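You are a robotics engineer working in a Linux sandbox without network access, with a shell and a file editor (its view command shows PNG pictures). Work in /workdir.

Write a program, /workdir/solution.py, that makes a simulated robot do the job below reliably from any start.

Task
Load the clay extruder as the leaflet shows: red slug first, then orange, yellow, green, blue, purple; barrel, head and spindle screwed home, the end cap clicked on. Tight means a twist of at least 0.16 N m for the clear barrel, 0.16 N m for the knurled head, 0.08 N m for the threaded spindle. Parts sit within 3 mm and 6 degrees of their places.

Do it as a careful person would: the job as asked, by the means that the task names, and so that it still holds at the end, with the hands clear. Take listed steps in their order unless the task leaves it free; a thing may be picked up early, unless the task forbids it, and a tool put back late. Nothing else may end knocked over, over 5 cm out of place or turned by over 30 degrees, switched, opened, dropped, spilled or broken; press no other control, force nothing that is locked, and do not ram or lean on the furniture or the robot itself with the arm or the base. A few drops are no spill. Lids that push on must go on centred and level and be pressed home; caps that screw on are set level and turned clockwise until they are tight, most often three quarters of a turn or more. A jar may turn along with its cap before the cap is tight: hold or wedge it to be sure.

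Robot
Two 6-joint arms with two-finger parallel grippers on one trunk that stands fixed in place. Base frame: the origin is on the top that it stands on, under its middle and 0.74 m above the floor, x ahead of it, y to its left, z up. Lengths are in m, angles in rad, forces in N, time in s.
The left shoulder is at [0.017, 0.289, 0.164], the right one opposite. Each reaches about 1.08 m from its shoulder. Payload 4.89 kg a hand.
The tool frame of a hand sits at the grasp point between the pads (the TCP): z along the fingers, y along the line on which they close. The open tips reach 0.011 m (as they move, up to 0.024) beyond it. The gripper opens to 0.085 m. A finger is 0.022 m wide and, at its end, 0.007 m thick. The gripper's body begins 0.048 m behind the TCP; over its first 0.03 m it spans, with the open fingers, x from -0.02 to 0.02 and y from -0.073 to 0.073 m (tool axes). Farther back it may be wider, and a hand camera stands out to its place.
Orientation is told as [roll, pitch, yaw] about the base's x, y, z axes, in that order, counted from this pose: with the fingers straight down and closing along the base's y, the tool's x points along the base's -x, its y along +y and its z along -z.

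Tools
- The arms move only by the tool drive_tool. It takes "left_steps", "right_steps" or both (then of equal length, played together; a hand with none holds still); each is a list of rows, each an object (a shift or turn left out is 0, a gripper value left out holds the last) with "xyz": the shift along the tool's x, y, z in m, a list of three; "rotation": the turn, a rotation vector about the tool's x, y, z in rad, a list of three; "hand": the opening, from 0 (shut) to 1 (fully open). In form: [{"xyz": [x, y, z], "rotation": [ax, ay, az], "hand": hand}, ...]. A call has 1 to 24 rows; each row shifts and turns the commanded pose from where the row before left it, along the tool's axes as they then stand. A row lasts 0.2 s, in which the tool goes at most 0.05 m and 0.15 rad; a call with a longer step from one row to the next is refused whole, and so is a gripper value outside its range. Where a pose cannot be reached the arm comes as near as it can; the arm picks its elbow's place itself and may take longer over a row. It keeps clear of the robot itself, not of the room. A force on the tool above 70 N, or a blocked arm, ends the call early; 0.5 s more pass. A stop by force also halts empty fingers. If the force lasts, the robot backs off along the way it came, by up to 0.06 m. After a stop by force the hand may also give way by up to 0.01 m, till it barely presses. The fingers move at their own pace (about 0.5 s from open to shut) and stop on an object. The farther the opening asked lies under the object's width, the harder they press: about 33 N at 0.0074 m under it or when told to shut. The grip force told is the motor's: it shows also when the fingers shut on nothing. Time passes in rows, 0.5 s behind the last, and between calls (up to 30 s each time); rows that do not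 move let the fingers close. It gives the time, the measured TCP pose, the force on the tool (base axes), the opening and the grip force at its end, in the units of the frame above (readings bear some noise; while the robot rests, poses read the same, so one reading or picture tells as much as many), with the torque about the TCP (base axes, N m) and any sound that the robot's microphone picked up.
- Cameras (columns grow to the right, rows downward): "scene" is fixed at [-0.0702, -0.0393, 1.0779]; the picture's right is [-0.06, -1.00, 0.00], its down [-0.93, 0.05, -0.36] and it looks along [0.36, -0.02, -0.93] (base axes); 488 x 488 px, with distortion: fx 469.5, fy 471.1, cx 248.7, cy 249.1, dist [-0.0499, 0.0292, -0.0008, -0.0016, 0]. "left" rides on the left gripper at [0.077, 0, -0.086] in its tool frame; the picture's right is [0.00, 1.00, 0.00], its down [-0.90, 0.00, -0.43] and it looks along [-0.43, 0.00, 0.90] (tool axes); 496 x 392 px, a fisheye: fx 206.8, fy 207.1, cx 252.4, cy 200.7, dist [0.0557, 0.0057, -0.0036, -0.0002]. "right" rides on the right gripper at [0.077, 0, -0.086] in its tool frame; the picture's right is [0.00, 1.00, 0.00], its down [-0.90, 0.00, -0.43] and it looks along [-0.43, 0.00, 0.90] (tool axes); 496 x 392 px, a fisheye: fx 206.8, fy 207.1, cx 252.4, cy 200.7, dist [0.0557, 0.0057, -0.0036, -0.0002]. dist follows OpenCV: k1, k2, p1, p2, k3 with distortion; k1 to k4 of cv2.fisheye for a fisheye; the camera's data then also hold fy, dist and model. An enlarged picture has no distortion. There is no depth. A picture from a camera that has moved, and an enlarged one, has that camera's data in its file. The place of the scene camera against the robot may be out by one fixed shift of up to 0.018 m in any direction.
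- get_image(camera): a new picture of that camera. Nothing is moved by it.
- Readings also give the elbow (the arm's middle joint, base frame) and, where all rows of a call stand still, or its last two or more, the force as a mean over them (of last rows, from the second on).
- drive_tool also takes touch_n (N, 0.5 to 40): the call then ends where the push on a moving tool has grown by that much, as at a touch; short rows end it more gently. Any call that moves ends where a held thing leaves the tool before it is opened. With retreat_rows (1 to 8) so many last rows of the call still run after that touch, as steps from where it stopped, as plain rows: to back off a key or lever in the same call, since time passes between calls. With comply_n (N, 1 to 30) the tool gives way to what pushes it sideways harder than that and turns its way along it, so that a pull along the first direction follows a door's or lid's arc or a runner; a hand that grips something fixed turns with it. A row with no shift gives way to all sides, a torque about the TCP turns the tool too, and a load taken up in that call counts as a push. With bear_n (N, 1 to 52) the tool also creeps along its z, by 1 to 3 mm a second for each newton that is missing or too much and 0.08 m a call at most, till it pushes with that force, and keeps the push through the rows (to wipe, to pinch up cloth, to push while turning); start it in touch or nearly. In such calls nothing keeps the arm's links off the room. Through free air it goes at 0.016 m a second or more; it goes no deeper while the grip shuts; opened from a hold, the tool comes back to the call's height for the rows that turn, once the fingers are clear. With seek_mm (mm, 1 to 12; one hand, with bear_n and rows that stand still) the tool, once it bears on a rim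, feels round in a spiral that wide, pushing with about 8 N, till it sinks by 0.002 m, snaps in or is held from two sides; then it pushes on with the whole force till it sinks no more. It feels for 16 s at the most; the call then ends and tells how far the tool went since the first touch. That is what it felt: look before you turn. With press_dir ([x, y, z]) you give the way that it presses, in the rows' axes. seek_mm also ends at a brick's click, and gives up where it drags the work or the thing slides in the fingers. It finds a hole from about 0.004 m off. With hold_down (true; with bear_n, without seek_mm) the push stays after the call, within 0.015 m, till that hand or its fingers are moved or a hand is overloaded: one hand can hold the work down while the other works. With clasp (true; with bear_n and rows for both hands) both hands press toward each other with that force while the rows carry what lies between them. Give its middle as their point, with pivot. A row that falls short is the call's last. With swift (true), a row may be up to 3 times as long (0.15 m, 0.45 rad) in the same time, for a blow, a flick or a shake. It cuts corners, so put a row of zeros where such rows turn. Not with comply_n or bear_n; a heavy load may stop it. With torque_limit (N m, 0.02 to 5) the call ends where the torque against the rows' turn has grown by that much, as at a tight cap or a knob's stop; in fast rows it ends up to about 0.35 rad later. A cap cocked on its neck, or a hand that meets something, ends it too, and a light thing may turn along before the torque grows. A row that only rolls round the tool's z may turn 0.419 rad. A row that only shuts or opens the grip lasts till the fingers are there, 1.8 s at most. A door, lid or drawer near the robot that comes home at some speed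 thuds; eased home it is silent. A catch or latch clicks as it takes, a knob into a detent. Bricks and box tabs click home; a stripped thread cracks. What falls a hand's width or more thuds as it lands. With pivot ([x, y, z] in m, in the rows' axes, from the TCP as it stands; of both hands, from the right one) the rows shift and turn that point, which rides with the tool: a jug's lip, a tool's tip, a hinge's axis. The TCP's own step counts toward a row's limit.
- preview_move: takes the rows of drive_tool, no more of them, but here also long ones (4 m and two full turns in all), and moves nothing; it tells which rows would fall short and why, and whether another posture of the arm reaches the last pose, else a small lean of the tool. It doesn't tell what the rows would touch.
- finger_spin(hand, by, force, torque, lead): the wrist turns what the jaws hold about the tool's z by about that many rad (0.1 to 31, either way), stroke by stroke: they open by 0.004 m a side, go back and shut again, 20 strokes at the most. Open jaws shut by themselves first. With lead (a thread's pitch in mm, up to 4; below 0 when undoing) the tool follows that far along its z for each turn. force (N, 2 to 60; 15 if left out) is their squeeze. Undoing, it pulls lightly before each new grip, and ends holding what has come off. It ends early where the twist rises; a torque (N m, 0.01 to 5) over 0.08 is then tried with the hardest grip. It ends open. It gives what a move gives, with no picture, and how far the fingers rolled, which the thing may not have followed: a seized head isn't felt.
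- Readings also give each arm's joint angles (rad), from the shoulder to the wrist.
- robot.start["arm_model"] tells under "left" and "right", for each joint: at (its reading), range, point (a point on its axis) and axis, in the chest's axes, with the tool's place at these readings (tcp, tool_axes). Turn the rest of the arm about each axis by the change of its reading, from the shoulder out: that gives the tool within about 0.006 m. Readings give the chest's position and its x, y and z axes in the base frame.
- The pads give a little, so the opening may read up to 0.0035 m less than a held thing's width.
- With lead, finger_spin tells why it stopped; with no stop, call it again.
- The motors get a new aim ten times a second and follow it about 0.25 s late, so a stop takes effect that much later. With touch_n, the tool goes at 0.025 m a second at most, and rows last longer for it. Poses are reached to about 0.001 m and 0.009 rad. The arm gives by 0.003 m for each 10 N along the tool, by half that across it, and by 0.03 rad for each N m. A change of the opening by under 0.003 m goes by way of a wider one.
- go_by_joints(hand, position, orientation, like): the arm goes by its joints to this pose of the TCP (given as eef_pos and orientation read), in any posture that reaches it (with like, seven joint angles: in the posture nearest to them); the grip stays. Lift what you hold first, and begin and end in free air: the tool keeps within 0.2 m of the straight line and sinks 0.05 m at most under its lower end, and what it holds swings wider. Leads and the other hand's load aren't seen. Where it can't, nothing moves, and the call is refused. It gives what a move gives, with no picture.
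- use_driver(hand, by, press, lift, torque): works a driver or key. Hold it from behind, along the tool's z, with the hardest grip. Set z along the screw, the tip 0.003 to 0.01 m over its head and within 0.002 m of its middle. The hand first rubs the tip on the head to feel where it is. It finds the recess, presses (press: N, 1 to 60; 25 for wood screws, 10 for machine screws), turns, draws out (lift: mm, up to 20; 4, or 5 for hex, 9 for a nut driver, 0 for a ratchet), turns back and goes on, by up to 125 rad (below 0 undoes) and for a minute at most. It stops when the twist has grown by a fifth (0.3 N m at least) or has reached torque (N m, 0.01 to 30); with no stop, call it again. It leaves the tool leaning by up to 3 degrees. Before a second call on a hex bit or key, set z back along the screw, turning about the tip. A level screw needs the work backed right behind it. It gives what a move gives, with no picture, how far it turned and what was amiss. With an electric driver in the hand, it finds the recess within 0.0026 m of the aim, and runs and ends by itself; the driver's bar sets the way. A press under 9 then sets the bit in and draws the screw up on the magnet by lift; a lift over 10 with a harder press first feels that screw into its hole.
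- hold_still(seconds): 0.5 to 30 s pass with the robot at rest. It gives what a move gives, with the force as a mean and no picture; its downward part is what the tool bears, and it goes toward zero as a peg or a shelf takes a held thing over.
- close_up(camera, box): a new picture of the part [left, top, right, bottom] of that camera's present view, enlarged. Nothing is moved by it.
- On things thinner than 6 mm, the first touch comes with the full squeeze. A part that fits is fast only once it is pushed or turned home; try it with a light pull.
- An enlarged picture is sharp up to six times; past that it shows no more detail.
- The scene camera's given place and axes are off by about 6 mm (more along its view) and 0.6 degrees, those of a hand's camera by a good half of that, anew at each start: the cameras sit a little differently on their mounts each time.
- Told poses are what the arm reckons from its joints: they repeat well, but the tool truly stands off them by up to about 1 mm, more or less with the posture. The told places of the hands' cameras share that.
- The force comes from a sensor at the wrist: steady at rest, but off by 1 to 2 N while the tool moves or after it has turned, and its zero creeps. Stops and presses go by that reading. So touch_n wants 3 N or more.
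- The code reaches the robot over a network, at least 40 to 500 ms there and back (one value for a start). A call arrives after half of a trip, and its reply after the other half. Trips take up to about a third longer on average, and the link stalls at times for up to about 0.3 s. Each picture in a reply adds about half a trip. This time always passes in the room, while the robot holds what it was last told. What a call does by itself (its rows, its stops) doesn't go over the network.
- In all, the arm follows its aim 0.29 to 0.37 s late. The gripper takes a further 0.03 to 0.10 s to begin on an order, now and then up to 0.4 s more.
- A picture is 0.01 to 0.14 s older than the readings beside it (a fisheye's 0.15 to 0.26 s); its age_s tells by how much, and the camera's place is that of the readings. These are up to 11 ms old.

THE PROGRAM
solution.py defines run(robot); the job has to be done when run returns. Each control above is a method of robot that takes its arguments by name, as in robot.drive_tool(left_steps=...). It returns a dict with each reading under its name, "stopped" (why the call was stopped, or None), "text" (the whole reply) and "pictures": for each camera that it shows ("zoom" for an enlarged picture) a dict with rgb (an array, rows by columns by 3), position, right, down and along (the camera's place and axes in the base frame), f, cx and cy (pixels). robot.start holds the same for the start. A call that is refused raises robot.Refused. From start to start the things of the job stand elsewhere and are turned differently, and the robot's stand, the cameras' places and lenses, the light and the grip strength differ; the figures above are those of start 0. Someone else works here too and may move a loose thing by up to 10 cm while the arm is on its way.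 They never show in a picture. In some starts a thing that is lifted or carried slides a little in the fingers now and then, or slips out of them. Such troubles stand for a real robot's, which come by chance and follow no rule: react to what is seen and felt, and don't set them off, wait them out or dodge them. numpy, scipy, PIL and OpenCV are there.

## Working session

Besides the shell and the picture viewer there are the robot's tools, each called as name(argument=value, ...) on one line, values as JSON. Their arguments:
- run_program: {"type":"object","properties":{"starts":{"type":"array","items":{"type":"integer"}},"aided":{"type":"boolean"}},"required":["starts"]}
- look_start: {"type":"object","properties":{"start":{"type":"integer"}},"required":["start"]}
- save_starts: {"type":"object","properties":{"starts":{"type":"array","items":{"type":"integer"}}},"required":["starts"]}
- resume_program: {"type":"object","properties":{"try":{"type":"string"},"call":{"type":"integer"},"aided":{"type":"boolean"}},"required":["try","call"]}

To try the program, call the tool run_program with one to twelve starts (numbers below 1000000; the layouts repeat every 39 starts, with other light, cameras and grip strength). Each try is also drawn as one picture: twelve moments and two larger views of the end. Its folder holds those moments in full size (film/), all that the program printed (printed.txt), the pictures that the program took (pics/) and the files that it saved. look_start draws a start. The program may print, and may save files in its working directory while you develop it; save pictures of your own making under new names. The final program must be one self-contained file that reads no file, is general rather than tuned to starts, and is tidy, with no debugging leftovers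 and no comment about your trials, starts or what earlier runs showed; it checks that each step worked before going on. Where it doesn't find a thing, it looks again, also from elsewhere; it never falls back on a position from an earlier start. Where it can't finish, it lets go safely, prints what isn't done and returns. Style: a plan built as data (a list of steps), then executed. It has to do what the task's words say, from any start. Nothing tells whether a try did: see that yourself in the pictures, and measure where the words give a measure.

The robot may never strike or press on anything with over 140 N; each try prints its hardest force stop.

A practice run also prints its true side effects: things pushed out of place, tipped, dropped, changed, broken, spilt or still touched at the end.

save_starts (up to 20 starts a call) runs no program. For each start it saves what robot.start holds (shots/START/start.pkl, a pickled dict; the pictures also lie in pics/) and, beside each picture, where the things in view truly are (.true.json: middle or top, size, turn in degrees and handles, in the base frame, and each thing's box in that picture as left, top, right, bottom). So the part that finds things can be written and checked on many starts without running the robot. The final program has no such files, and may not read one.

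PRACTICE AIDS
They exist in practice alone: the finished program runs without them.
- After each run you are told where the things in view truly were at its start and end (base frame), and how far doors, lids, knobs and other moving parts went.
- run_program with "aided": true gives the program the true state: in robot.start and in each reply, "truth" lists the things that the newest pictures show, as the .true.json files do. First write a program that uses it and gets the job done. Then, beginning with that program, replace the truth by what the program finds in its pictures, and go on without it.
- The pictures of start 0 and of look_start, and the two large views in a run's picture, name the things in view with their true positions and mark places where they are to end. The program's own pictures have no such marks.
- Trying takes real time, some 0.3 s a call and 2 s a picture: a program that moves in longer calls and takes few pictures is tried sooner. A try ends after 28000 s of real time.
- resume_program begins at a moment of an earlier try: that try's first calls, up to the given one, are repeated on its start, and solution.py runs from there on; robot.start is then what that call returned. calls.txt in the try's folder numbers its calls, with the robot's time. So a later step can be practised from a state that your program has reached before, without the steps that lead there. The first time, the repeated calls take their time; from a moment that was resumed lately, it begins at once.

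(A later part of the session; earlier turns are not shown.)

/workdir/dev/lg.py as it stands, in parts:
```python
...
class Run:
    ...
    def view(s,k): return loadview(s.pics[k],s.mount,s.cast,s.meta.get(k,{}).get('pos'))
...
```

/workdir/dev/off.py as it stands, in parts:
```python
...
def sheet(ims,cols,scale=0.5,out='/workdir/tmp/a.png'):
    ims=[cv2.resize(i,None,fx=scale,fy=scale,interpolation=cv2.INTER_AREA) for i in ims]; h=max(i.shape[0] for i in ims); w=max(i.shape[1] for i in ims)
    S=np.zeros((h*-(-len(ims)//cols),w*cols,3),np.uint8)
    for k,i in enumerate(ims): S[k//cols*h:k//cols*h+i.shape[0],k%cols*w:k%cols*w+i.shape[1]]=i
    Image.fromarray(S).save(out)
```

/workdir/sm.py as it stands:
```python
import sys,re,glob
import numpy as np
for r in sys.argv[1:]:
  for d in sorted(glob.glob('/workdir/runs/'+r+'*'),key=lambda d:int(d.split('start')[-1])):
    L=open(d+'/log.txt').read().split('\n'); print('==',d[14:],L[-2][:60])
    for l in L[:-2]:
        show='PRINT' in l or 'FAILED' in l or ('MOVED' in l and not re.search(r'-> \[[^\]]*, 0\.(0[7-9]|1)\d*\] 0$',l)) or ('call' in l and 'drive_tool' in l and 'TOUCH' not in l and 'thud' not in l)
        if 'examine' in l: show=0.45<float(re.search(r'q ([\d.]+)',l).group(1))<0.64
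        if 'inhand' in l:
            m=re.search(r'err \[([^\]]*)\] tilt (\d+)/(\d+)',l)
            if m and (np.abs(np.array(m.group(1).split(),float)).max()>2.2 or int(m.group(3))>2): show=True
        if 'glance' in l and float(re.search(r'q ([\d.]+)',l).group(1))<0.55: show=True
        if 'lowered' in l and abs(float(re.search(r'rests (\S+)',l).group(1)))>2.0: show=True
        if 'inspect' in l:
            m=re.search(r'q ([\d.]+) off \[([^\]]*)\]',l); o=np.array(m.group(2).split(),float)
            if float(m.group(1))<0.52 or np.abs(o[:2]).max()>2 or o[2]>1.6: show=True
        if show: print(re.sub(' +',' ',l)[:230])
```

run_program(starts=[40,48,45,49,52,53,55,56,57,58,59,62], aided=true)

```text
start 40: the program ran to its end; ended at 1308 s after 881 calls; force stops 0; side effects: none; picture: runs/028_start40/film.png
truly, at the start (base frame, m): brass die middle [0.364, 0.114, 0.006], turned 26.0 degrees; seal ring middle [0.377, -0.01, 0.004], turned 129.0 degrees; red clay slug middle [0.152, -0.298, 0.009], turned 87.0 degrees; orange clay slug middle [0.253, -0.436, 0.006], turned 64.0 degrees; yellow clay slug middle [0.125, -0.152, 0.006], turned 129.0 degrees; green clay slug middle [0.518, -0.289, 0.006], turned 54.0 degrees; blue clay slug middle [0.145, -0.089, 0.006], turned -102.0 degrees; purple clay slug middle [0.396, -0.076, 0.006], turned 83.0 degrees; white piston middle [0.377, 0.228, 0.008], turned 106.0 degrees; hand wheel middle [0.422, -0.172, 0.006], turned -80.0 degrees; clear barrel middle [0.034, -0.129, 0.056], turned -43.0 degrees; knurled head middle [0.202, 0.084, 0.011], turned 71.0 degrees; threaded spindle middle [0.331, -0.24, 0.058], turned -105.0 degrees; teal end cap middle [0.081, 0.098, 0.008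], turned -154.0 degrees; extruder leaflet middle [0.572, -0.043, 0.133], turned -91.0 degrees; drilled pine block middle [0.331, -0.24, 0.018], turned -105.0 degrees
truly, at the end (base frame, m): brass die middle [0.26, -0.05, 0.065], turned 26.0 degrees; seal ring middle [0.259, -0.05, 0.066], turned 129.0 degrees; red clay slug middle [0.259, -0.051, 0.076], turned 48.0 degrees; orange clay slug middle [0.261, -0.05, 0.088], turned 130.0 degrees; yellow clay slug middle [0.26, -0.049, 0.1], turned 134.0 degrees; green clay slug middle [0.26, -0.051, 0.112], turned 107.0 degrees; blue clay slug middle [0.261, -0.05, 0.124], turned -108.0 degrees; purple clay slug middle [0.26, -0.05, 0.138], turned 95.0 degrees; white piston middle [0.339, 0.199, 0.008], turned 70.0 degrees; hand wheel middle [0.422, -0.172, 0.006], turned -80.0 degrees; clear barrel middle [0.26, -0.05, 0.108], turned -65.0 degrees; knurled head middle [0.202, 0.084, 0.011], turned 71.0 degrees; threaded spindle middle [0.331, -0.24, 0.058], turned -105.0 degrees; teal end cap middle [0.1, 0.18, 0.008], turned -154.0 degrees; gear cover middle [0.23, 0.38, 0.013], turned -90.0 degrees; thumb nut middle [0.265, 0.457, 0.009], turned 90.0 degrees
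load the piston: the piston could not be gripped squarely
load the piston: the piston could not be gripped squarely
load the piston: the piston could not be gripped squarely
load the piston: the piston could not be gripped squarely
load the piston: the piston could not be gripped squarely
load the piston: the piston could not be gripped squarely
Not done: load the piston, screw on the head, screw on the spindle, seat the hand wheel, click on the end cap

start 48: the program ran to its end; ended at 1361 s after 607 calls; force stops 0; side effects: none; picture: runs/028_start48/film.png
truly, at the start (base frame, m): brass die middle [0.487, -0.215, 0.006], turned -69.0 degrees; seal ring middle [0.268, 0.116, 0.004], turned 164.0 degrees; red clay slug middle [0.442, -0.106, 0.006], turned 1.0 degrees; orange clay slug middle [0.264, -0.062, 0.011], turned 99.0 degrees; yellow clay slug middle [0.437, -0.4, 0.006], turned -46.0 degrees; green clay slug middle [0.343, -0.37, 0.01], turned 131.0 degrees; blue clay slug middle [0.103, -0.225, 0.006], turned -23.0 degrees; purple clay slug middle [0.255, -0.136, 0.006], turned 60.0 degrees; white piston middle [0.469, -0.044, 0.008], turned 151.0 degrees; hand wheel middle [0.412, -0.32, 0.006], turned 73.0 degrees; clear barrel middle [0.186, -0.02, 0.056], turned -130.0 degrees; knurled head middle [0.337, -0.008, 0.011], turned 42.0 degrees; threaded spindle middle [0.39, -0.209, 0.058], turned -97.0 degrees; teal end cap middle [0.128, 0.206, 0.008], turned 53.0 degrees; extruder leaflet middle [0.623, -0.13, 0.133], turned -91.0 degrees; drilled pine block middle [0.39, -0.209, 0.018], turned -97.0 degrees
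truly, at the end (base frame, m): brass die middle [0.31, -0.1, 0.065], turned -39.0 degrees; seal ring middle [0.309, -0.1, 0.066], turned 134.0 degrees; red clay slug middle [0.309, -0.1, 0.076], turned 12.0 degrees; orange clay slug middle [0.31, -0.1, 0.088], turned 64.0 degrees; yellow clay slug middle [0.31, -0.1, 0.1], turned -19.0 degrees; green clay slug middle [0.31, -0.1, 0.112], turned 177.0 degrees; blue clay slug middle [0.311, -0.1, 0.124], turned -36.0 degrees; purple clay slug middle [0.31, -0.1, 0.136], turned 43.0 degrees; white piston middle [0.31, -0.1, 0.15], turned 150.0 degrees; hand wheel middle [0.31, -0.1, 0.25], turned 118.0 degrees; clear barrel middle [0.31, -0.1, 0.108], turned -145.0 degrees; knurled head middle [0.31, -0.1, 0.164], turned 25.0 degrees; threaded spindle middle [0.31, -0.1, 0.213], turned -76.0 degrees; teal end cap middle [0.31, -0.1, 0.264], turned 8.0 degrees; drilled pine block middle [0.39, -0.209, 0.018], turned -97.0 degrees; extruder leaflet middle [0.623, -0.13, 0.133], turned -91.0 degrees
The extruder is loaded.

start 45: the program ran to its end; ended at 1294 s after 590 calls; force stops 0; side effects: none; picture: runs/028_start45/film.png
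truly, at the start (base frame, m): brass die middle [0.142, 0.225, 0.006], turned -173.0 degrees; seal ring middle [0.426, 0.326, 0.004], turned -146.0 degrees; red clay slug middle [0.412, -0.036, 0.006], turned -7.0 degrees; orange clay slug middle [0.209, -0.095, 0.006], turned -58.0 degrees; yellow clay slug middle [0.522, -0.344, 0.006], turned -131.0 degrees; green clay slug middle [0.332, -0.01, 0.014], turned -42.0 degrees; blue clay slug middle [0.253, 0.053, 0.006], turned 19.0 degrees; purple clay slug middle [0.43, -0.33, 0.006], turned 120.0 degrees; white piston middle [0.143, -0.077, 0.008], turned 153.0 degrees; hand wheel middle [0.314, -0.453, 0.006], turned -142.0 degrees; clear barrel middle [0.441, -0.109, 0.056], turned -37.0 degrees; knurled head middle [0.334, 0.122, 0.011], turned -175.0 degrees; threaded spindle middle [0.445, -0.193, 0.058], turned -106.0 degrees; teal end cap middle [0.195, 0.106, 0.008], turned -92.0 degrees; drilled pine block middle [0.445, -0.193, 0.018], turned -106.0 degrees; extruder leaflet middle [0.614, -0.05, 0.133], turned -90.0 degrees
truly, at the end (base frame, m): brass die middle [0.31, -0.05, 0.065], turned 156.0 degrees; seal ring middle [0.31, -0.049, 0.066], turned -162.0 degrees; red clay slug middle [0.309, -0.05, 0.076], turned 2.0 degrees; orange clay slug middle [0.31, -0.051, 0.088], turned -61.0 degrees; yellow clay slug middle [0.309, -0.05, 0.1], turned -79.0 degrees; green clay slug middle [0.31, -0.05, 0.112], turned -52.0 degrees; blue clay slug middle [0.311, -0.05, 0.124], turned 8.0 degrees; purple clay slug middle [0.31, -0.05, 0.136], turned 166.0 degrees; white piston middle [0.31, -0.051, 0.15], turned 135.0 degrees; hand wheel middle [0.31, -0.05, 0.25], turned -62.0 degrees; clear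 barrel middle [0.31, -0.05, 0.108], turned -22.0 degrees; knurled head middle [0.31, -0.05, 0.164], turned 164.0 degrees; threaded spindle middle [0.31, -0.05, 0.213], turned -81.0 degrees; teal end cap middle [0.31, -0.05, 0.264], turned -107.0 degrees; extruder leaflet middle [0.614, -0.05, 0.133], turned -90.0 degrees; drilled pine block middle [0.444, -0.193, 0.018], turned -106.0 degrees
The extruder is loaded.

start 49: the program ran to its end; ended at 1111 s after 600 calls; force stops 0; side effects: none; picture: runs/028_start49/film.png
truly, at the start (base frame, m): brass die middle [0.199, -0.198, 0.006], turned -144.0 degrees; seal ring middle [0.338, 0.207, 0.004], turned -114.0 degrees; red clay slug middle [0.261, -0.026, 0.006], turned 0.0 degrees; orange clay slug middle [0.439, -0.338, 0.006], turned -117.0 degrees; yellow clay slug middle [0.223, -0.507, 0.006], turned 103.0 degrees; green clay slug middle [0.067, -0.208, 0.006], turned -151.0 degrees; blue clay slug middle [0.179, -0.368, 0.006], turned 128.0 degrees; purple clay slug middle [0.369, -0.032, 0.006], turned 121.0 degrees; white piston middle [0.405, -0.082, 0.008], turned -25.0 degrees; hand wheel middle [0.384, -0.405, 0.006], turned -172.0 degrees; clear barrel middle [0.128, -0.081, 0.056], turned 20.0 degrees; knurled head middle [0.314, 0.007, 0.011], turned -74.0 degrees; threaded spindle middle [0.441, -0.23, 0.058], turned -72.0 degrees; teal end cap middle [0.362, 0.057, 0.008], turned -84.0 degrees; extruder leaflet middle [0.596, -0.217, 0.133], turned -90.0 degrees; white glazed tile middle [0.28, -0.35, 0.003], turned -90.0 degrees
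truly, at the end (base frame, m): brass die middle [0.31, -0.15, 0.065], turned -144.0 degrees; seal ring middle [0.31, -0.149, 0.066], turned -143.0 degrees; red clay slug middle [0.31, -0.149, 0.076], turned -13.0 degrees; orange clay slug middle [0.309, -0.15, 0.088], turned -89.0 degrees; yellow clay slug middle [0.309, -0.15, 0.1], turned -174.0 degrees; blue clay slug middle [0.311, -0.149, 0.124], turned 168.0 degrees; purple clay slug middle [0.31, -0.15, 0.136], turned 111.0 degrees; white piston middle [0.309, -0.15, 0.15], turned -22.0 degrees; hand wheel middle [0.31, -0.15, 0.25], turned -128.0 degrees; clear barrel middle [0.31, -0.15, 0.108], turned -9.0 degrees; knurled head middle [0.31, -0.15, 0.164], turned -89.0 degrees; threaded spindle middle [0.31, -0.15, 0.213], turned -55.0 degrees; teal end cap middle [0.31, -0.15, 0.264], turned -98.0 degrees; drilled pine block middle [0.441, -0.23, 0.018], turned -72.0 degrees; extruder leaflet middle [0.596, -0.217, 0.133], turned -90.0 degrees; white glazed tile middle [0.28, -0.35, 0.003], turned -90.0 degrees
The extruder is loaded.

start 52: the program ran to its end; ended at 1176 s after 617 calls; force stops 0; side effects: none; picture: runs/028_start52/film.png
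truly, at the start (base frame, m): brass die middle [0.263, 0.076, 0.006], turned -155.0 degrees; seal ring middle [0.41, 0.086, 0.004], turned -88.0 degrees; red clay slug middle [0.295, -0.483, 0.006], turned 87.0 degrees; orange clay slug middle [0.223, -0.18, 0.006], turned 18.0 degrees; yellow clay slug middle [0.436, -0.084, 0.006], turned 62.0 degrees; green clay slug middle [0.362, -0.176, 0.006], turned -170.0 degrees; blue clay slug middle [0.34, -0.457, 0.006], turned -70.0 degrees; purple clay slug middle [0.165, -0.153, 0.006], turned 88.0 degrees; white piston middle [0.188, -0.086, 0.008], turned -26.0 degrees; hand wheel middle [0.425, -0.311, 0.006], turned -27.0 degrees; clear barrel middle [0.331, 0.049, 0.056], turned 142.0 degrees; knurled head middle [0.379, 0.226, 0.011], turned 54.0 degrees; threaded spindle middle [0.416, -0.196, 0.058], turned -88.0 degrees; teal end cap middle [0.217, 0.116, 0.008], turned -25.0 degrees; extruder leaflet middle [0.602, -0.082, 0.133], turned -88.0 degrees; drilled pine block middle [0.416, -0.196, 0.018], turned -88.0 degrees
truly, at the end (base frame, m): brass die middle [0.31, -0.1, 0.065], turned -170.0 degrees; seal ring middle [0.31, -0.1, 0.066], turned -103.0 degrees; red clay slug middle [0.31, -0.099, 0.076], turned 162.0 degrees; orange clay slug middle [0.31, -0.1, 0.088], turned 15.0 degrees; yellow clay slug middle [0.309, -0.1, 0.1], turned 56.0 degrees; green clay slug middle [0.31, -0.1, 0.112], turned -39.0 degrees; blue clay slug middle [0.31, -0.101, 0.124], turned -3.0 degrees; purple clay slug middle [0.31, -0.1, 0.136], turned 76.0 degrees; white piston middle [0.31, -0.099, 0.15], turned -39.0 degrees; hand wheel middle [0.31, -0.099, 0.25], turned 3.0 degrees; clear barrel middle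 [0.31, -0.1, 0.108], turned 127.0 degrees; knurled head middle [0.31, -0.1, 0.164], turned 31.0 degrees; threaded spindle middle [0.31, -0.1, 0.213], turned -66.0 degrees; teal end cap middle [0.31, -0.1, 0.264], turned -52.0 degrees; drilled pine block middle [0.416, -0.196, 0.018], turned -88.0 degrees; extruder leaflet middle [0.602, -0.082, 0.133], turned -88.0 degrees
load the green slug: the green slug slipped in the fingers
The extruder is loaded.

start 53: the program ran to its end; ended at 1172 s after 668 calls; force stops 0; side effects: none; picture: runs/028_start53/film.png
truly, at the start (base frame, m): brass die middle [0.375, 0.084, 0.006], turned 35.0 degrees; seal ring middle [0.249, -0.001, 0.004], turned 43.0 degrees; red clay slug middle [0.024, -0.21, 0.006], turned 140.0 degrees; orange clay slug middle [0.131, -0.029, 0.006], turned -73.0 degrees; yellow clay slug middle [0.278, -0.363, 0.006], turned -39.0 degrees; green clay slug middle [0.079, -0.279, 0.006], turned 151.0 degrees; blue clay slug middle [0.296, 0.006, 0.006], turned -173.0 degrees; purple clay slug middle [0.046, -0.125, 0.006], turned 88.0 degrees; white piston middle [0.007, 0.123, 0.008], turned -17.0 degrees; hand wheel middle [0.354, -0.41, 0.006], turned 166.0 degrees; clear barrel middle [0.289, -0.205, 0.056], turned 50.0 degrees; knurled head middle [0.29, -0.128, 0.011], turned -2.0 degrees; threaded spindle middle [0.364, -0.161, 0.058], turned -108.0 degrees; teal end cap middle [0.186, 0.009, 0.008], turned -169.0 degrees; extruder leaflet middle [0.51, -0.094, 0.133], turned -90.0 degrees; drilled pine block middle [0.364, -0.161, 0.018], turned -108.0 degrees
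truly, at the end (base frame, m): brass die middle [0.21, -0.1, 0.065], turned 35.0 degrees; seal ring middle [0.21, -0.1, 0.066], turned 43.0 degrees; orange clay slug middle [0.21, -0.101, 0.088], turned -88.0 degrees; yellow clay slug middle [0.21, -0.099, 0.1], turned 20.0 degrees; blue clay slug middle [0.21, -0.1, 0.124], turned -178.0 degrees; hand wheel middle [0.21, -0.1, 0.25], turned -118.0 degrees; clear barrel middle [0.21, -0.1, 0.108], turned 80.0 degrees; knurled head middle [0.21, -0.1, 0.164], turned 70.0 degrees; threaded spindle middle [0.21, -0.1, 0.213], turned -96.0 degrees; teal end cap middle [0.21, -0.1, 0.264], turned 176.0 degrees; drilled pine block middle [0.364, -0.161, 0.018], turned -108.0 degrees; extruder leaflet middle [0.51, -0.094, 0.133], turned -90.0 degrees; white glazed tile middle [0.18, -0.3, 0.003], turned -90.0 degrees
make room for the piston: no way to grip the piston
make room for the piston: no way to grip the piston
The extruder is loaded.

start 55: the program ran to its end; ended at 1131 s after 582 calls; force stops 0; side effects: none; picture: runs/028_start55/film.png
truly, at the start (base frame, m): brass die middle [0.194, -0.071, 0.006], turned 107.0 degrees; seal ring middle [0.192, -0.18, 0.004], turned -41.0 degrees; red clay slug middle [0.457, -0.081, 0.006], turned 145.0 degrees; orange clay slug middle [0.235, -0.123, 0.006], turned 65.0 degrees; yellow clay slug middle [0.269, -0.485, 0.006], turned -31.0 degrees; green clay slug middle [0.062, -0.164, 0.006], turned -4.0 degrees; blue clay slug middle [0.237, 0.056, 0.006], turned -45.0 degrees; purple clay slug middle [0.335, -0.406, 0.009], turned -163.0 degrees; white piston middle [0.423, 0.178, 0.008], turned -151.0 degrees; hand wheel middle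 [0.405, -0.334, 0.006], turned -87.0 degrees; clear barrel middle [0.429, -0.142, 0.056], turned 8.0 degrees; knurled head middle [0.18, 0.009, 0.011], turned -33.0 degrees; threaded spindle middle [0.425, -0.241, 0.058], turned -67.0 degrees; teal end cap middle [0.32, 0.026, 0.008], turned -136.0 degrees; extruder leaflet middle [0.614, -0.1, 0.133], turned -90.0 degrees; drilled pine block middle [0.425, -0.241, 0.018], turned -67.0 degrees
truly, at the end (base frame, m): brass die middle [0.31, -0.1, 0.065], turned 92.0 degrees; seal ring middle [0.31, -0.1, 0.066], turned -42.0 degrees; red clay slug middle [0.311, -0.101, 0.076], turned 145.0 degrees; orange clay slug middle [0.31, -0.1, 0.088], turned 72.0 degrees; yellow clay slug middle [0.31, -0.1, 0.1], turned 41.0 degrees; blue clay slug middle [0.31, -0.1, 0.124], turned -50.0 degrees; purple clay slug middle [0.31, -0.1, 0.136], turned -78.0 degrees; white piston middle [0.31, -0.1, 0.15], turned -162.0 degrees; hand wheel middle [0.31, -0.1, 0.25], turned -32.0 degrees; clear barrel middle [0.31, -0.1, 0.108], turned 23.0 degrees; knurled head middle [0.31, -0.1, 0.164], turned -68.0 degrees; threaded spindle middle [0.31, -0.1, 0.213], turned -41.0 degrees; teal end cap middle [0.31, -0.1, 0.264], turned -151.0 degrees; drilled pine block middle [0.425, -0.241, 0.018], turned -67.0 degrees; extruder leaflet middle [0.614, -0.1, 0.133], turned -90.0 degrees; white glazed tile middle [0.281, -0.311, 0.003], turned -93.0 degrees
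The extruder is loaded.

start 56: the program ran to its end; ended at 928 s after 479 calls; force stops 0; side effects: none; picture: runs/028_start56/film.png
truly, at the start (base frame, m): brass die middle [0.122, 0.177, 0.006], turned 89.0 degrees; seal ring middle [0.398, -0.071, 0.004], turned -71.0 degrees; red clay slug middle [0.464, -0.329, 0.006], turned 143.0 degrees; orange clay slug middle [0.255, 0.051, 0.006], turned -107.0 degrees; yellow clay slug middle [0.149, -0.164, 0.012], turned -117.0 degrees; green clay slug middle [0.301, -0.215, 0.006], turned 79.0 degrees; blue clay slug middle [0.209, 0.008, 0.006], turned -179.0 degrees; purple clay slug middle [0.112, -0.06, 0.006], turned -34.0 degrees; white piston middle [0.332, 0.074, 0.008], turned -92.0 degrees; hand wheel middle [0.325, -0.493, 0.006], turned 68.0 degrees; clear barrel middle [0.204, -0.103, 0.056], turned 61.0 degrees; knurled head middle [0.426, 0.208, 0.011], turned -118.0 degrees; threaded spindle middle [0.456, -0.156, 0.058], turned -72.0 degrees; teal end cap middle [0.27, 0.173, 0.008], turned -165.0 degrees; extruder leaflet middle [0.607, -0.15, 0.133], turned -89.0 degrees; drilled pine block middle [0.456, -0.156, 0.018], turned -72.0 degrees
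truly, at the end (base frame, m): brass die middle [0.31, -0.1, 0.065], turned 45.0 degrees; seal ring middle [0.31, -0.1, 0.066], turned -72.0 degrees; red clay slug middle [0.31, -0.1, 0.076], turned -157.0 degrees; orange clay slug middle [0.31, -0.099, 0.088], turned -125.0 degrees; yellow clay slug middle [0.31, -0.1, 0.1], turned -139.0 degrees; green clay slug middle [0.311, -0.099, 0.112], turned 103.0 degrees; blue clay slug middle [0.31, -0.1, 0.124], turned 173.0 degrees; purple clay slug middle [0.31, -0.1, 0.136], turned -58.0 degrees; white piston middle [0.31, -0.1, 0.15], turned -106.0 degrees; hand wheel middle [0.31, -0.1, 0.25], turned 142.0 degrees; clear barrel middle [0.31, -0.1, 0.108], turned 47.0 degrees; knurled head middle [0.31, -0.1, 0.164], turned -132.0 degrees; threaded spindle middle [0.31, -0.1, 0.213], turned -50.0 degrees; teal end cap middle [0.31, -0.1, 0.264], turned 166.0 degrees; drilled pine block middle [0.456, -0.156, 0.018], turned -72.0 degrees; extruder leaflet middle [0.607, -0.15, 0.133], turned -89.0 degrees
The extruder is loaded.

start 57: the program ran to its end; ended at 1074 s after 569 calls; force stops 0; side effects: none; picture: runs/028_start57/film.png
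truly, at the start (base frame, m): brass die middle [0.304, 0.155, 0.006], turned -70.0 degrees; seal ring middle [0.253, 0.106, 0.004], turned -88.0 degrees; red clay slug middle [0.189, -0.181, 0.006], turned 100.0 degrees; orange clay slug middle [0.185, -0.137, 0.006], turned -104.0 degrees; yellow clay slug middle [0.225, -0.079, 0.006], turned -37.0 degrees; green clay slug middle [0.411, -0.336, 0.006], turned -14.0 degrees; blue clay slug middle [0.085, -0.258, 0.006], turned 20.0 degrees; purple clay slug middle [0.451, -0.391, 0.006], turned 160.0 degrees; white piston middle [0.425, -0.038, 0.008], turned -161.0 degrees; hand wheel middle [0.305, -0.465, 0.006], turned -63.0 degrees; clear barrel middle [0.197, 0.247, 0.056], turned -55.0 degrees; knurled head middle [0.352, 0.053, 0.011], turned 151.0 degrees; threaded spindle middle [0.399, -0.183, 0.058], turned -123.0 degrees; teal end cap middle [0.254, -0.012, 0.008], turned 58.0 degrees; extruder leaflet middle [0.574, -0.101, 0.133], turned -90.0 degrees; drilled pine block middle [0.399, -0.183, 0.018], turned -123.0 degrees
truly, at the end (base frame, m): brass die middle [0.31, -0.099, 0.065], turned -74.0 degrees; seal ring middle [0.311, -0.099, 0.066], turned -119.0 degrees; red clay slug middle [0.311, -0.099, 0.076], turned 101.0 degrees; orange clay slug middle [0.31, -0.099, 0.088], turned -107.0 degrees; yellow clay slug middle [0.31, -0.1, 0.1], turned -54.0 degrees; green clay slug middle [0.31, -0.1, 0.112], turned 23.0 degrees; blue clay slug middle [0.31, -0.1, 0.124], turned 8.0 degrees; purple clay slug middle [0.309, -0.1, 0.136], turned -161.0 degrees; white piston middle [0.31, -0.1, 0.15], turned -163.0 degrees; hand wheel middle [0.31, -0.1, 0.25], turned -4.0 degrees; clear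 barrel middle [0.31, -0.1, 0.108], turned -84.0 degrees; knurled head middle [0.31, -0.1, 0.164], turned 139.0 degrees; threaded spindle middle [0.31, -0.1, 0.213], turned -106.0 degrees; teal end cap middle [0.31, -0.1, 0.264], turned 42.0 degrees; drilled pine block middle [0.399, -0.183, 0.018], turned -123.0 degrees; white glazed tile middle [0.28, -0.3, 0.003], turned -90.0 degrees
seat the die: the fingers missed the die
The extruder is loaded.

start 58: the program ran to its end; ended at 1121 s after 529 calls; force stops 0; side effects: none; picture: runs/028_start58/film.png
truly, at the start (base frame, m): brass die middle [0.257, -0.097, 0.006], turned -127.0 degrees; seal ring middle [0.185, 0.065, 0.004], turned -17.0 degrees; red clay slug middle [0.351, 0.059, 0.006], turned -89.0 degrees; orange clay slug middle [0.407, -0.048, 0.006], turned 106.0 degrees; yellow clay slug middle [0.169, -0.061, 0.006], turned -40.0 degrees; green clay slug middle [0.407, -0.371, 0.006], turned 125.0 degrees; blue clay slug middle [0.369, -0.035, 0.011], turned -7.0 degrees; purple clay slug middle [0.252, -0.165, 0.006], turned -10.0 degrees; white piston middle [0.404, 0.047, 0.008], turned 36.0 degrees; hand wheel middle [0.319, -0.485, 0.006], turned -82.0 degrees; clear barrel middle [0.193, -0.133, 0.056], turned 125.0 degrees; knurled head middle [0.254, 0.122, 0.011], turned 149.0 degrees; threaded spindle middle [0.391, -0.184, 0.058], turned -52.0 degrees; teal end cap middle [0.246, -0.02, 0.008], turned 26.0 degrees; extruder leaflet middle [0.591, -0.15, 0.133], turned -88.0 degrees; white glazed tile middle [0.28, -0.3, 0.003], turned -90.0 degrees
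truly, at the end (base frame, m): brass die middle [0.31, -0.1, 0.065], turned -127.0 degrees; seal ring middle [0.31, -0.1, 0.066], turned -48.0 degrees; red clay slug middle [0.311, -0.1, 0.076], turned -96.0 degrees; orange clay slug middle [0.31, -0.099, 0.088], turned 92.0 degrees; yellow clay slug middle [0.31, -0.101, 0.1], turned -47.0 degrees; green clay slug middle [0.31, -0.099, 0.112], turned 160.0 degrees; blue clay slug middle [0.31, -0.099, 0.124], turned -27.0 degrees; purple clay slug middle [0.31, -0.1, 0.136], turned -10.0 degrees; white piston middle [0.31, -0.1, 0.15], turned 23.0 degrees; hand wheel middle [0.31, -0.1, 0.25], turned -16.0 degrees; clear barrel middle [0.31, -0.1, 0.108], turned 110.0 degrees; knurled head middle [0.31, -0.1, 0.164], turned 118.0 degrees; threaded spindle middle [0.31, -0.1, 0.213], turned -36.0 degrees; teal end cap middle [0.31, -0.1, 0.264], turned 12.0 degrees; drilled pine block middle [0.391, -0.184, 0.018], turned -52.0 degrees; white glazed tile middle [0.28, -0.3, 0.003], turned -90.0 degrees
The extruder is loaded.

start 59: the program ran to its end; ended at 1133 s after 595 calls; force stops 0; side effects: none; picture: runs/028_start59/film.png
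truly, at the start (base frame, m): brass die middle [0.075, 0.103, 0.006], turned -26.0 degrees; seal ring middle [0.098, -0.054, 0.004], turned -50.0 degrees; red clay slug middle [0.273, -0.117, 0.01], turned 155.0 degrees; orange clay slug middle [0.212, -0.394, 0.006], turned -130.0 degrees; yellow clay slug middle [0.451, -0.284, 0.006], turned -166.0 degrees; green clay slug middle [0.327, 0.038, 0.006], turned 46.0 degrees; blue clay slug middle [0.095, -0.277, 0.006], turned -46.0 degrees; purple clay slug middle [0.478, -0.327, 0.006], turned 106.0 degrees; white piston middle [0.201, 0.13, 0.008], turned -133.0 degrees; hand wheel middle [0.055, -0.204, 0.006], turned -131.0 degrees; clear barrel middle [0.215, 0.2, 0.056], turned 78.0 degrees; knurled head middle [0.354, 0.309, 0.011], turned -100.0 degrees; threaded spindle middle [0.388, -0.208, 0.058], turned -83.0 degrees; teal end cap middle [0.394, 0.133, 0.008], turned 24.0 degrees; extruder leaflet middle [0.556, -0.046, 0.133], turned -90.0 degrees; drilled pine block middle [0.388, -0.208, 0.018], turned -83.0 degrees
truly, at the end (base frame, m): brass die middle [0.26, -0.05, 0.065], turned -56.0 degrees; seal ring middle [0.26, -0.05, 0.066], turned -64.0 degrees; red clay slug middle [0.26, -0.05, 0.076], turned -177.0 degrees; orange clay slug middle [0.26, -0.05, 0.088], turned -80.0 degrees; yellow clay slug middle [0.26, -0.05, 0.1], turned -118.0 degrees; green clay slug middle [0.259, -0.05, 0.112], turned 41.0 degrees; blue clay slug middle [0.261, -0.05, 0.124], turned -47.0 degrees; purple clay slug middle [0.26, -0.05, 0.136], turned 156.0 degrees; white piston middle [0.26, -0.05, 0.15], turned -146.0 degrees; hand wheel middle [0.26, -0.05, 0.25], turned -159.0 degrees; clear barrel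 middle [0.26, -0.05, 0.108], turned 64.0 degrees; knurled head middle [0.26, -0.05, 0.164], turned -120.0 degrees; threaded spindle middle [0.26, -0.05, 0.213], turned -48.0 degrees; teal end cap middle [0.26, -0.05, 0.264], turned 26.0 degrees; drilled pine block middle [0.388, -0.208, 0.018], turned -83.0 degrees; extruder leaflet middle [0.556, -0.046, 0.133], turned -90.0 degrees
The extruder is loaded.

start 62: the program ran to its end; ended at 1088 s after 553 calls; force stops 0; side effects: none; picture: runs/028_start62/film.png
truly, at the start (base frame, m): brass die middle [0.235, 0.126, 0.006], turned 178.0 degrees; seal ring middle [0.292, 0.141, 0.004], turned 77.0 degrees; red clay slug middle [0.164, -0.2, 0.006], turned -64.0 degrees; orange clay slug middle [0.214, 0.051, 0.006], turned -83.0 degrees; yellow clay slug middle [0.436, -0.398, 0.006], turned -80.0 degrees; green clay slug middle [0.319, -0.434, 0.006], turned 49.0 degrees; blue clay slug middle [0.27, -0.279, 0.012], turned 21.0 degrees; purple clay slug middle [0.495, -0.331, 0.006], turned 49.0 degrees; white piston middle [0.419, 0.046, 0.008], turned 79.0 degrees; hand wheel middle [0.431, -0.33, 0.006], turned -98.0 degrees; clear barrel middle [0.404, -0.087, 0.056], turned 1.0 degrees; knurled head middle [0.275, 0.017, 0.011], turned 148.0 degrees; threaded spindle middle [0.426, -0.252, 0.058], turned -73.0 degrees; teal end cap middle [0.369, 0.054, 0.008], turned 160.0 degrees; extruder leaflet middle [0.59, -0.066, 0.133], turned -88.0 degrees; drilled pine block middle [0.426, -0.252, 0.018], turned -73.0 degrees
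truly, at the end (base frame, m): brass die middle [0.31, -0.1, 0.065], turned 149.0 degrees; seal ring middle [0.31, -0.099, 0.066], turned 62.0 degrees; red clay slug middle [0.31, -0.1, 0.076], turned -70.0 degrees; orange clay slug middle [0.31, -0.1, 0.088], turned -112.0 degrees; yellow clay slug middle [0.311, -0.1, 0.1], turned -37.0 degrees; green clay slug middle [0.309, -0.1, 0.112], turned 106.0 degrees; blue clay slug middle [0.31, -0.101, 0.124], turned 55.0 degrees; purple clay slug middle [0.31, -0.1, 0.136], turned 99.0 degrees; white piston middle [0.31, -0.1, 0.15], turned 73.0 degrees; hand wheel middle [0.31, -0.099, 0.25], turned -53.0 degrees; clear barrel middle [0.31, -0.1, 0.108], turned 0.0 degrees; knurled head middle [0.31, -0.1, 0.164], turned 125.0 degrees; threaded spindle middle [0.31, -0.1, 0.213], turned -52.0 degrees; teal end cap middle [0.31, -0.1, 0.264], turned 146.0 degrees; drilled pine block middle [0.426, -0.252, 0.018], turned -73.0 degrees; extruder leaflet middle [0.59, -0.066, 0.133], turned -88.0 degrees
The extruder is loaded.
```

```bash
cd /workdir
python3 sm.py 028 | cut -c1-200 | head -90
```

```text
== 028_start40 1308.0 PRINT Not done: load the piston, screw on the head, s
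 266.8 examine piston pic 37 q 0.60 [ 0.0342 -0.1294 0.0233] err [-342.3 -357.2 8.4] tilt 4/0 z [0.0, 0.016]
 604.9 glance orange slug pic 75 q 0.54 moved [-1.1 0.1 -0. ] before err [ 0. -0.1 0. ] tilt 0/0 z [0.0, 0.012] | after err [1. 0.3 0. ] tilt 0
 794.4 inspect purple slug pic 102 q 0.52 off [-0.3 0.1 4.7] err [0.5 0.7 2.7] tilt 4/16 z [0.13, 0.147] [0.26, -0.05, 0.138]
 820.6 lowered call 528 face-rests 2.4 xy [-0.6 0.5]
 847.8 lowered call 547 face-rests 2.7 xy [-0.6 0.1]
 876.5 lowered call 568 face-rests 2.5 xy [0.4 0.6]
 879.2 PRINT load the piston: the piston could not be gripped squarely
 905.9 lowered call 589 face-rests 3.1 xy [0.2 0.3]
 934.2 lowered call 609 face-rests 2.7 xy [ 0.2 -0.1]
 960.8 lowered call 627 face-rests 2.4 xy [0.2 0.3]
 963.5 PRINT load the piston: the piston could not be gripped squarely
1014.9 lowered call 665 face-rests 2.3 xy [-0.1 0.2]
1043.8 lowered call 687 face-rests 2.3 xy [0.5 0.1]
1046.5 PRINT load the piston: the piston could not be gripped squarely
1076.2 lowered call 712 face-rests 3.1 xy [0.1 0.2]
1107.3 lowered call 736 face-rests 2.3 xy [-0.2 0.3]
1136.8 lowered call 757 face-rests 3.1 xy [0.5 0.1]
1139.5 PRINT load the piston: the piston could not be gripped squarely
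1193.2 lowered call 797 face-rests 2.6 xy [0.7 0.5]
1219.8 lowered call 816 face-rests 2.1 xy [-0. 0.3]
1222.5 PRINT load the piston: the piston could not be gripped squarely
1248.6 lowered call 837 face-rests 2.7 xy [-0.2 0.7]
1304.3 lowered call 878 face-rests 2.9 xy [ 0.4 -0.1]
1307.0 PRINT load the piston: the piston could not be gripped squarely
1308.0 FAILED load the piston call 881 cpu 145
== 028_start45 1293.3 PRINT The extruder is loaded.
== 028_start48 1359.5 PRINT The extruder is loaded.
== 028_start49 1110.8 PRINT The extruder is loaded.
== 028_start52 1175.3 PRINT The extruder is loaded.
 216.4 MOVED teal end cap [0.217, 0.116, 0.008] -> [0.29, 0.157, 0.008] 0
 624.5 PRINT load the green slug: the green slug slipped in the fingers
 699.5 inhand green slug pic 89 err [-0.1 0.6 0. ] tilt 0/180 z [0.188, 0.2]
== 028_start53 1171.3 PRINT The extruder is loaded.
 222.2 PRINT make room for the piston: no way to grip the piston
 231.9 PRINT make room for the piston: no way to grip the piston
 243.5 examine piston pic 32 q 0.59 [ 0.2893 -0.2056 0.0236] err [ 282.2 -328.4 8.6] tilt 1/0 z [0.0, 0.016]
== 028_start55 1130.8 PRINT The extruder is loaded.
1033.6 MOVED hand wheel [0.405, -0.334, 0.006] -> [0.38, -0.425, 0.006] 0
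== 028_start56  928.0 PRINT The extruder is loaded.
== 028_start57 1073.1 PRINT The extruder is loaded.
 242.9 PRINT seat the die: the fingers missed the die
 250.1 MOVED brass die [0.304, 0.155, 0.006] -> [0.386, 0.105, 0.006] 0
== 028_start58 1120.4 PRINT The extruder is loaded.
== 028_start59 1133.2 PRINT The extruder is loaded.
 138.3 lowered call 75 face-rests 2.4 xy [ 0.4 -0.3]
== 028_start62 1088.0 PRINT The extruder is loaded.
```

```bash
cd /workdir && sed -n '2,60p' runs/028_start40/log.txt | grep -n -i "piston\|prepared\|barrel" | cut -c1-520; echo; awk '$1>770 && $1<880' runs/028_start40/log.txt | cut -c1-190; echo; awk '$1>200 && $1<300' runs/028_start53/log.txt | cut -c1-170; echo; awk '$1>600 && $1<720' runs/028_start52/log.txt | cut -c1-230
```

```text
1:  63.3 prepared [ 0.2604 -0.0497  0.062 ] [-0.0007 -0.0028 -0.0013  0.0007  0.0017 -0.0017] {'blue slug': [0.14, -0.09], 'hand wheel': [0.42, -0.17], 'purple slug': [0.39, -0.08], 'yellow slug': [0.12, -0.15], 'end cap': [0.08, 0.1], 'red slug': [0.15, -0.3], 'die': [0.36, 0.11], 'green slug': [0.52, -0.29], 'seal ring': [0.38, -0.01], 'orange slug': [0.25, -0.44], 'piston': [0.03, -0.13], 'head': [0.2, 0.08], 'spindle': [0.45, -0.02], 'barrel': [0.03, -0.13]}
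3:  94.4   examine barrel pic 15 q 0.73 [ 0.0335 -0.1295  0.1153] err [-0.2 -0.2  3.8] tilt 0/0 z [0.0, 0.111]
4:  94.4 DONE find the barrel call 50 cpu 29
33: 266.8   examine piston pic 37 q 0.60 [ 0.0342 -0.1294  0.0233] err [-342.3 -357.2    8.4] tilt 4/0 z [0.0, 0.016]
34: 312.7   examine piston pic 46 q 0.73 [0.3772 0.228  0.0174] err [0.2 0.  2.4] tilt 0/0 z [0.0, 0.016]
35: 316.5   glance piston pic 47 q 0.61 moved [-1.1 -0.3  0. ] before err [0.2 0.  0. ] tilt 0/0 z [0.0, 0.016] | after err [-0.3 -1.  -0. ] til
36: 325.5   picked piston call 199 square True held [-0.0005 -0.      0.0192] lean 0.002 op 0.0215 F [-0.5, -0.1, -1.2]
40: 334.1 DONE make room for the piston call 203 cpu 61

 774.5   picked purple slug call 494 square True held [-0.0003  0.      0.0186] lean 0.002 op 0.0212 F [-0.2, -0.3, -0.6]
 779.2   inhand purple slug pic 100 err [1.2 0.4 0.3] tilt 0/0 z [0.188, 0.2]
 785.5    call 503 drive_tool [ 0.2601 -0.0499  0.1873] F [-0.3, 0.2, 1.1] op 0.0212 stopped in row 8 : TOUCH; 
 785.5   lowered call 503 face-rests -0.3 xy [-0.1  0. ]
 794.4   inspect purple slug pic 102 q 0.52 off [-0.3  0.1  4.7] err [0.5 0.7 2.7] tilt 4/16 z [0.13, 0.147] [0.26, -0.05, 0.138]
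 794.4 DONE load the purple slug call 511 cpu 83
 801.3   examine piston pic 104 q 0.67 [0.3401 0.2008 0.0151] err [1.4 1.  0.3] tilt 14/0 z [0.0, 0.016]
 807.3   glance piston pic 105 q 0.80 moved [ 0.8 -0.1 -0.2] before err [1.4 1.  0.3] tilt 14/0 z [0.0, 0.016] | after err [0.8 0.3 0.3] tilt 1
 814.6   picked piston call 526 square False held [-0.0001 -0.      0.019 ] lean 0.000 op 0.0215 F [0.1, 0.0, -0.9]
 820.6    call 528 drive_tool [0.3393 0.2004 0.0364] F [-0.3, 0.1, 1.5] op 0.0215 stopped in row 15 : TOUCH; 
 820.6   lowered call 528 face-rests 2.4 xy [-0.6  0.5]
 823.3   set down call 530 [0.3393 0.2002 0.0857]
 829.1   examine piston pic 107 q 0.66 [0.3376 0.1987 0.0154] err [0.7 1.  0.6] tilt 13/0 z [0.0, 0.016]
 834.3   glance piston pic 108 q 0.78 moved [ 1.3 -0.  -0.3] before err [0.7 1.  0.6] tilt 13/0 z [0.0, 0.016] | after err [-0.1 -0.   0.6] til
 840.8   picked piston call 544 square False held [-0.0001 -0.      0.0191] lean 0.002 op 0.0215 F [0.8, 0.2, -0.4]
 846.6    call 546 drive_tool [0.3393 0.2001 0.0368] F [-0.1, -0.9, 0.7] op 0.0215 stopped in row 14 : TOUCH; 
 847.8    call 547 drive_tool [0.3393 0.2001 0.0368] F [-0.2, 0.3, 1.4] op 0.0215 stopped in row 3 : TOUCH; 
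 847.8   lowered call 547 face-rests 2.7 xy [-0.6  0.1]
 850.5   set down call 549 [0.3397 0.2005 0.0867]
 856.4   examine piston pic 110 q 0.67 [0.3346 0.1992 0.0154] err [0.7 1.4 0.6] tilt 13/0 z [0.0, 0.016]
 861.4   glance piston pic 111 q 0.77 moved [ 1.1 -0.2 -0.3] before err [0.7 1.4 0.6] tilt 13/0 z [0.0, 0.016] | after err [0.1 0.5 0.6] tilt 1
 868.7   picked piston call 564 square False held [-0.0002  0.      0.0194] lean -0.000 op 0.0215 F [0.1, 0.0, -0.5]
 875.4    call 567 drive_tool [0.3403 0.2004 0.0369] F [0.2, 0.4, 0.4] op 0.0215 stopped in row 15 : TOUCH; 
 876.5    call 568 drive_tool [0.3402 0.2004 0.0369] F [-0.4, 0.1, 0.7] op 0.0215 stopped in row 3 : TOUCH; 
 876.5   lowered call 568 face-rests 2.5 xy [0.4 0.6]
 879.2   set down call 570 [0.34   0.1998 0.0867]
 879.2 PRINT load the piston: the piston could not be gripped squarely

 209.2    call 124 drive_tool [ 0.1062 -0.1032  0.029 ] F [-0.8, 0.2, 0.8] op 0.0213 stopped in row 15 : TOUCH; 
 209.2   lowered call 124 face-rests 0.3 xy [0.4 0.3]
 212.0   set down call 126 [ 0.1267 -0.116   0.0727]
 212.0 DONE make room for the green slug call 126 cpu 36
 212.0 DONE make room for the blue slug call 126 cpu 36
 212.0 DONE make room for the purple slug call 126 cpu 37
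 219.9   examine piston pic 28 q 0.70 [ 0.2894 -0.2054  0.0236] err [ 282.  -327.7    8.6] tilt 6/0 z [0.0, 0.016]
 222.2 PRINT make room for the piston: no way to grip the piston
 230.5   examine piston pic 30 q 0.73 [ 0.2893 -0.2051  0.0236] err [ 281.9 -327.6    8.7] tilt 5/0 z [0.0, 0.016]
 231.9 PRINT make room for the piston: no way to grip the piston
 243.5   examine piston pic 32 q 0.59 [ 0.2893 -0.2056  0.0236] err [ 282.2 -328.4    8.6] tilt 1/0 z [0.0, 0.016]
 290.6   examine piston pic 41 q 0.88 [0.0072 0.1223 0.0156] err [ 0.  -0.7  0.6] tilt 1/0 z [0.0, 0.016]
 297.8   glance piston pic 42 q 0.95 moved [-0.7 -0.  -0.2] before err [ 0.2 -0.7  0. ] tilt 0/0 z [0.0, 0.016] | after err [ 0.2  0.  -0. ] til

 600.3   examine green slug pic 74 q 0.91 [ 0.3623 -0.1761  0.0119] err [ 0.3 -0.  -0.1] tilt 0/0 z [0.0, 0.012]
 604.7   glance green slug pic 75 q 0.90 moved [-0.1  0.  -0. ] before err [ 0.3 -0.1  0. ] tilt 0/0 z [0.0, 0.012] | after err [ 0.4 -0.1  0. ] til
 614.1   picked green slug call 349 square True held [ 0.0004 -0.      0.0213] lean -0.000 op 0.0203 F [0.1, -0.2, -0.5]
 618.8   inhand green slug pic 76 err [-0.3  0.4 -0.3] tilt 0/1 z [0.187, 0.2]
 620.3    call 354 drive_tool [ 0.311  -0.0998  0.2141] F [-0.3, 0.1, -0.2] op 0.0 heard: thud | stopped in row 3 : the held thing left the tool; the commanded pose is now the measured one
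 624.5    call 355 drive_tool [ 0.3103 -0.0995  0.1867] F [-1.9, 0.6, 0.5] op 0.0 stopped in row 17 : TOUCH; 
 624.5 PRINT load the green slug: the green slug slipped in the fingers
 638.6   examine green slug pic 78 q 0.01 [ 0.3178 -0.1151 -0.0392] err [  17.8 -351.2  -51.2] tilt 0/180 z [0.0, 0.012]
 684.0   examine green slug pic 87 q 0.91 [0.3001 0.2365 0.0129] err [0.1 0.4 0.9] tilt 1/180 z [0.0, 0.012]
 687.8   glance green slug pic 88 q 0.90 moved [-0.5  0.3 -0. ] before err [0.1 0.5 0. ] tilt 0/180 z [0.0, 0.012] | after err [0.3 0.  0. ] tilt 0
 695.1   picked green slug call 401 square True held [0.0001 0.     0.0183] lean 0.002 op 0.0213 F [-0.2, 0.2, -1.0]
 699.5   inhand green slug pic 89 err [-0.1  0.6  0. ] tilt 0/180 z [0.188, 0.2]
 704.0    call 406 drive_tool [ 0.3101 -0.0993  0.1875] F [0.2, -0.4, 0.6] op 0.0213 stopped in row 10 : TOUCH; 
 704.0   lowered call 406 face-rests 0.2 xy [-0.1  0.3]
 715.2   inspect green slug pic 91 q 0.83 off [-0.4  0.6  0.1] err [-0.1  0.2  0.1] tilt 0/180 z [0.106, 0.118] [0.31, -0.099, 0.112]
 715.2 DONE load the green slug call 414 cpu 73
```

```bash
cd /workdir && cat dev/lg.py; grep -h "inspect" runs/02[458]_*/log.txt | grep -E "slug|piston" | grep -oE "tilt [0-9]+/[0-9]+" | cut -d/ -f2 | sort -n | uniq -c; grep -H "inspect" runs/02[458]_*/log.txt | grep -E "slug|piston" | grep -vE "tilt [0-9]+/(0|180) " | cut -c1-170
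cat > tmp/t.py <<'E'
exec(open('dev/lg.py').read())
r=Run('runs/028_start40')
ims=[r.view(k).rgb for k in (101,102,103,104,106,107)]
sheet(ims,3,0.7)
E
python3 tmp/t.py
```

```text
exec(open('/workdir/dev/off.py').read())
import re,sys
BY={p.name:p for p in PARTS}
def nums(s): return np.array(s.replace(',',' ').split(),float)
class Run:
    def __init__(s,d):
        s.d=d; s.L=open(d+'/log.txt').read().split('\n'); s.pics=[None,None]+sorted(glob.glob(d+'/pics/*zoom.png'),key=lambda f:int(f.split('/')[-1].split('_')[0]))
        l=[l for l in s.L if 'prepared' in l][0]; g=re.findall(r'\[([^\]]*)\]',l); s.socket=nums(g[0]); s.mount=nums(g[1])
        s.meta={m['k']:m for m in map(json.loads,open(d+'/meta.txt'))} if glob.glob(d+'/meta.txt') else {}
        V=[loadview(f) for f in s.pics[2:8]]
        s.cast=np.float32([0,*(np.median(np.concatenate([v.tones[::4,::4,1:].reshape(-1,2) for v in V]),0)-COLOURS['wood'])])
    def view(s,k): return loadview(s.pics[k],s.mount,s.cast,s.meta.get(k,{}).get('pos'))
    def tool(s,k):
        p=loadpic(s.pics[k]); A=np.array([p[w] for w in ('right','down','along')]); a=0.4443
        T=np.array([[0,1,0],[-np.cos(a),0,-np.sin(a)],[-np.sin(a),0,np.cos(a)]]); R=A.T@T
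        return np.array(p['position'])-R@CAMERA_IN_TOOL,R
    165 0
      1 16
      1 180
runs/028_start40/log.txt: 794.4   inspect purple slug pic 102 q 0.52 off [-0.3  0.1  4.7] err [0.5 0.7 2.7] tilt 4/16 z [0.13, 0.147] [0.26, -0.05, 0.138]
```

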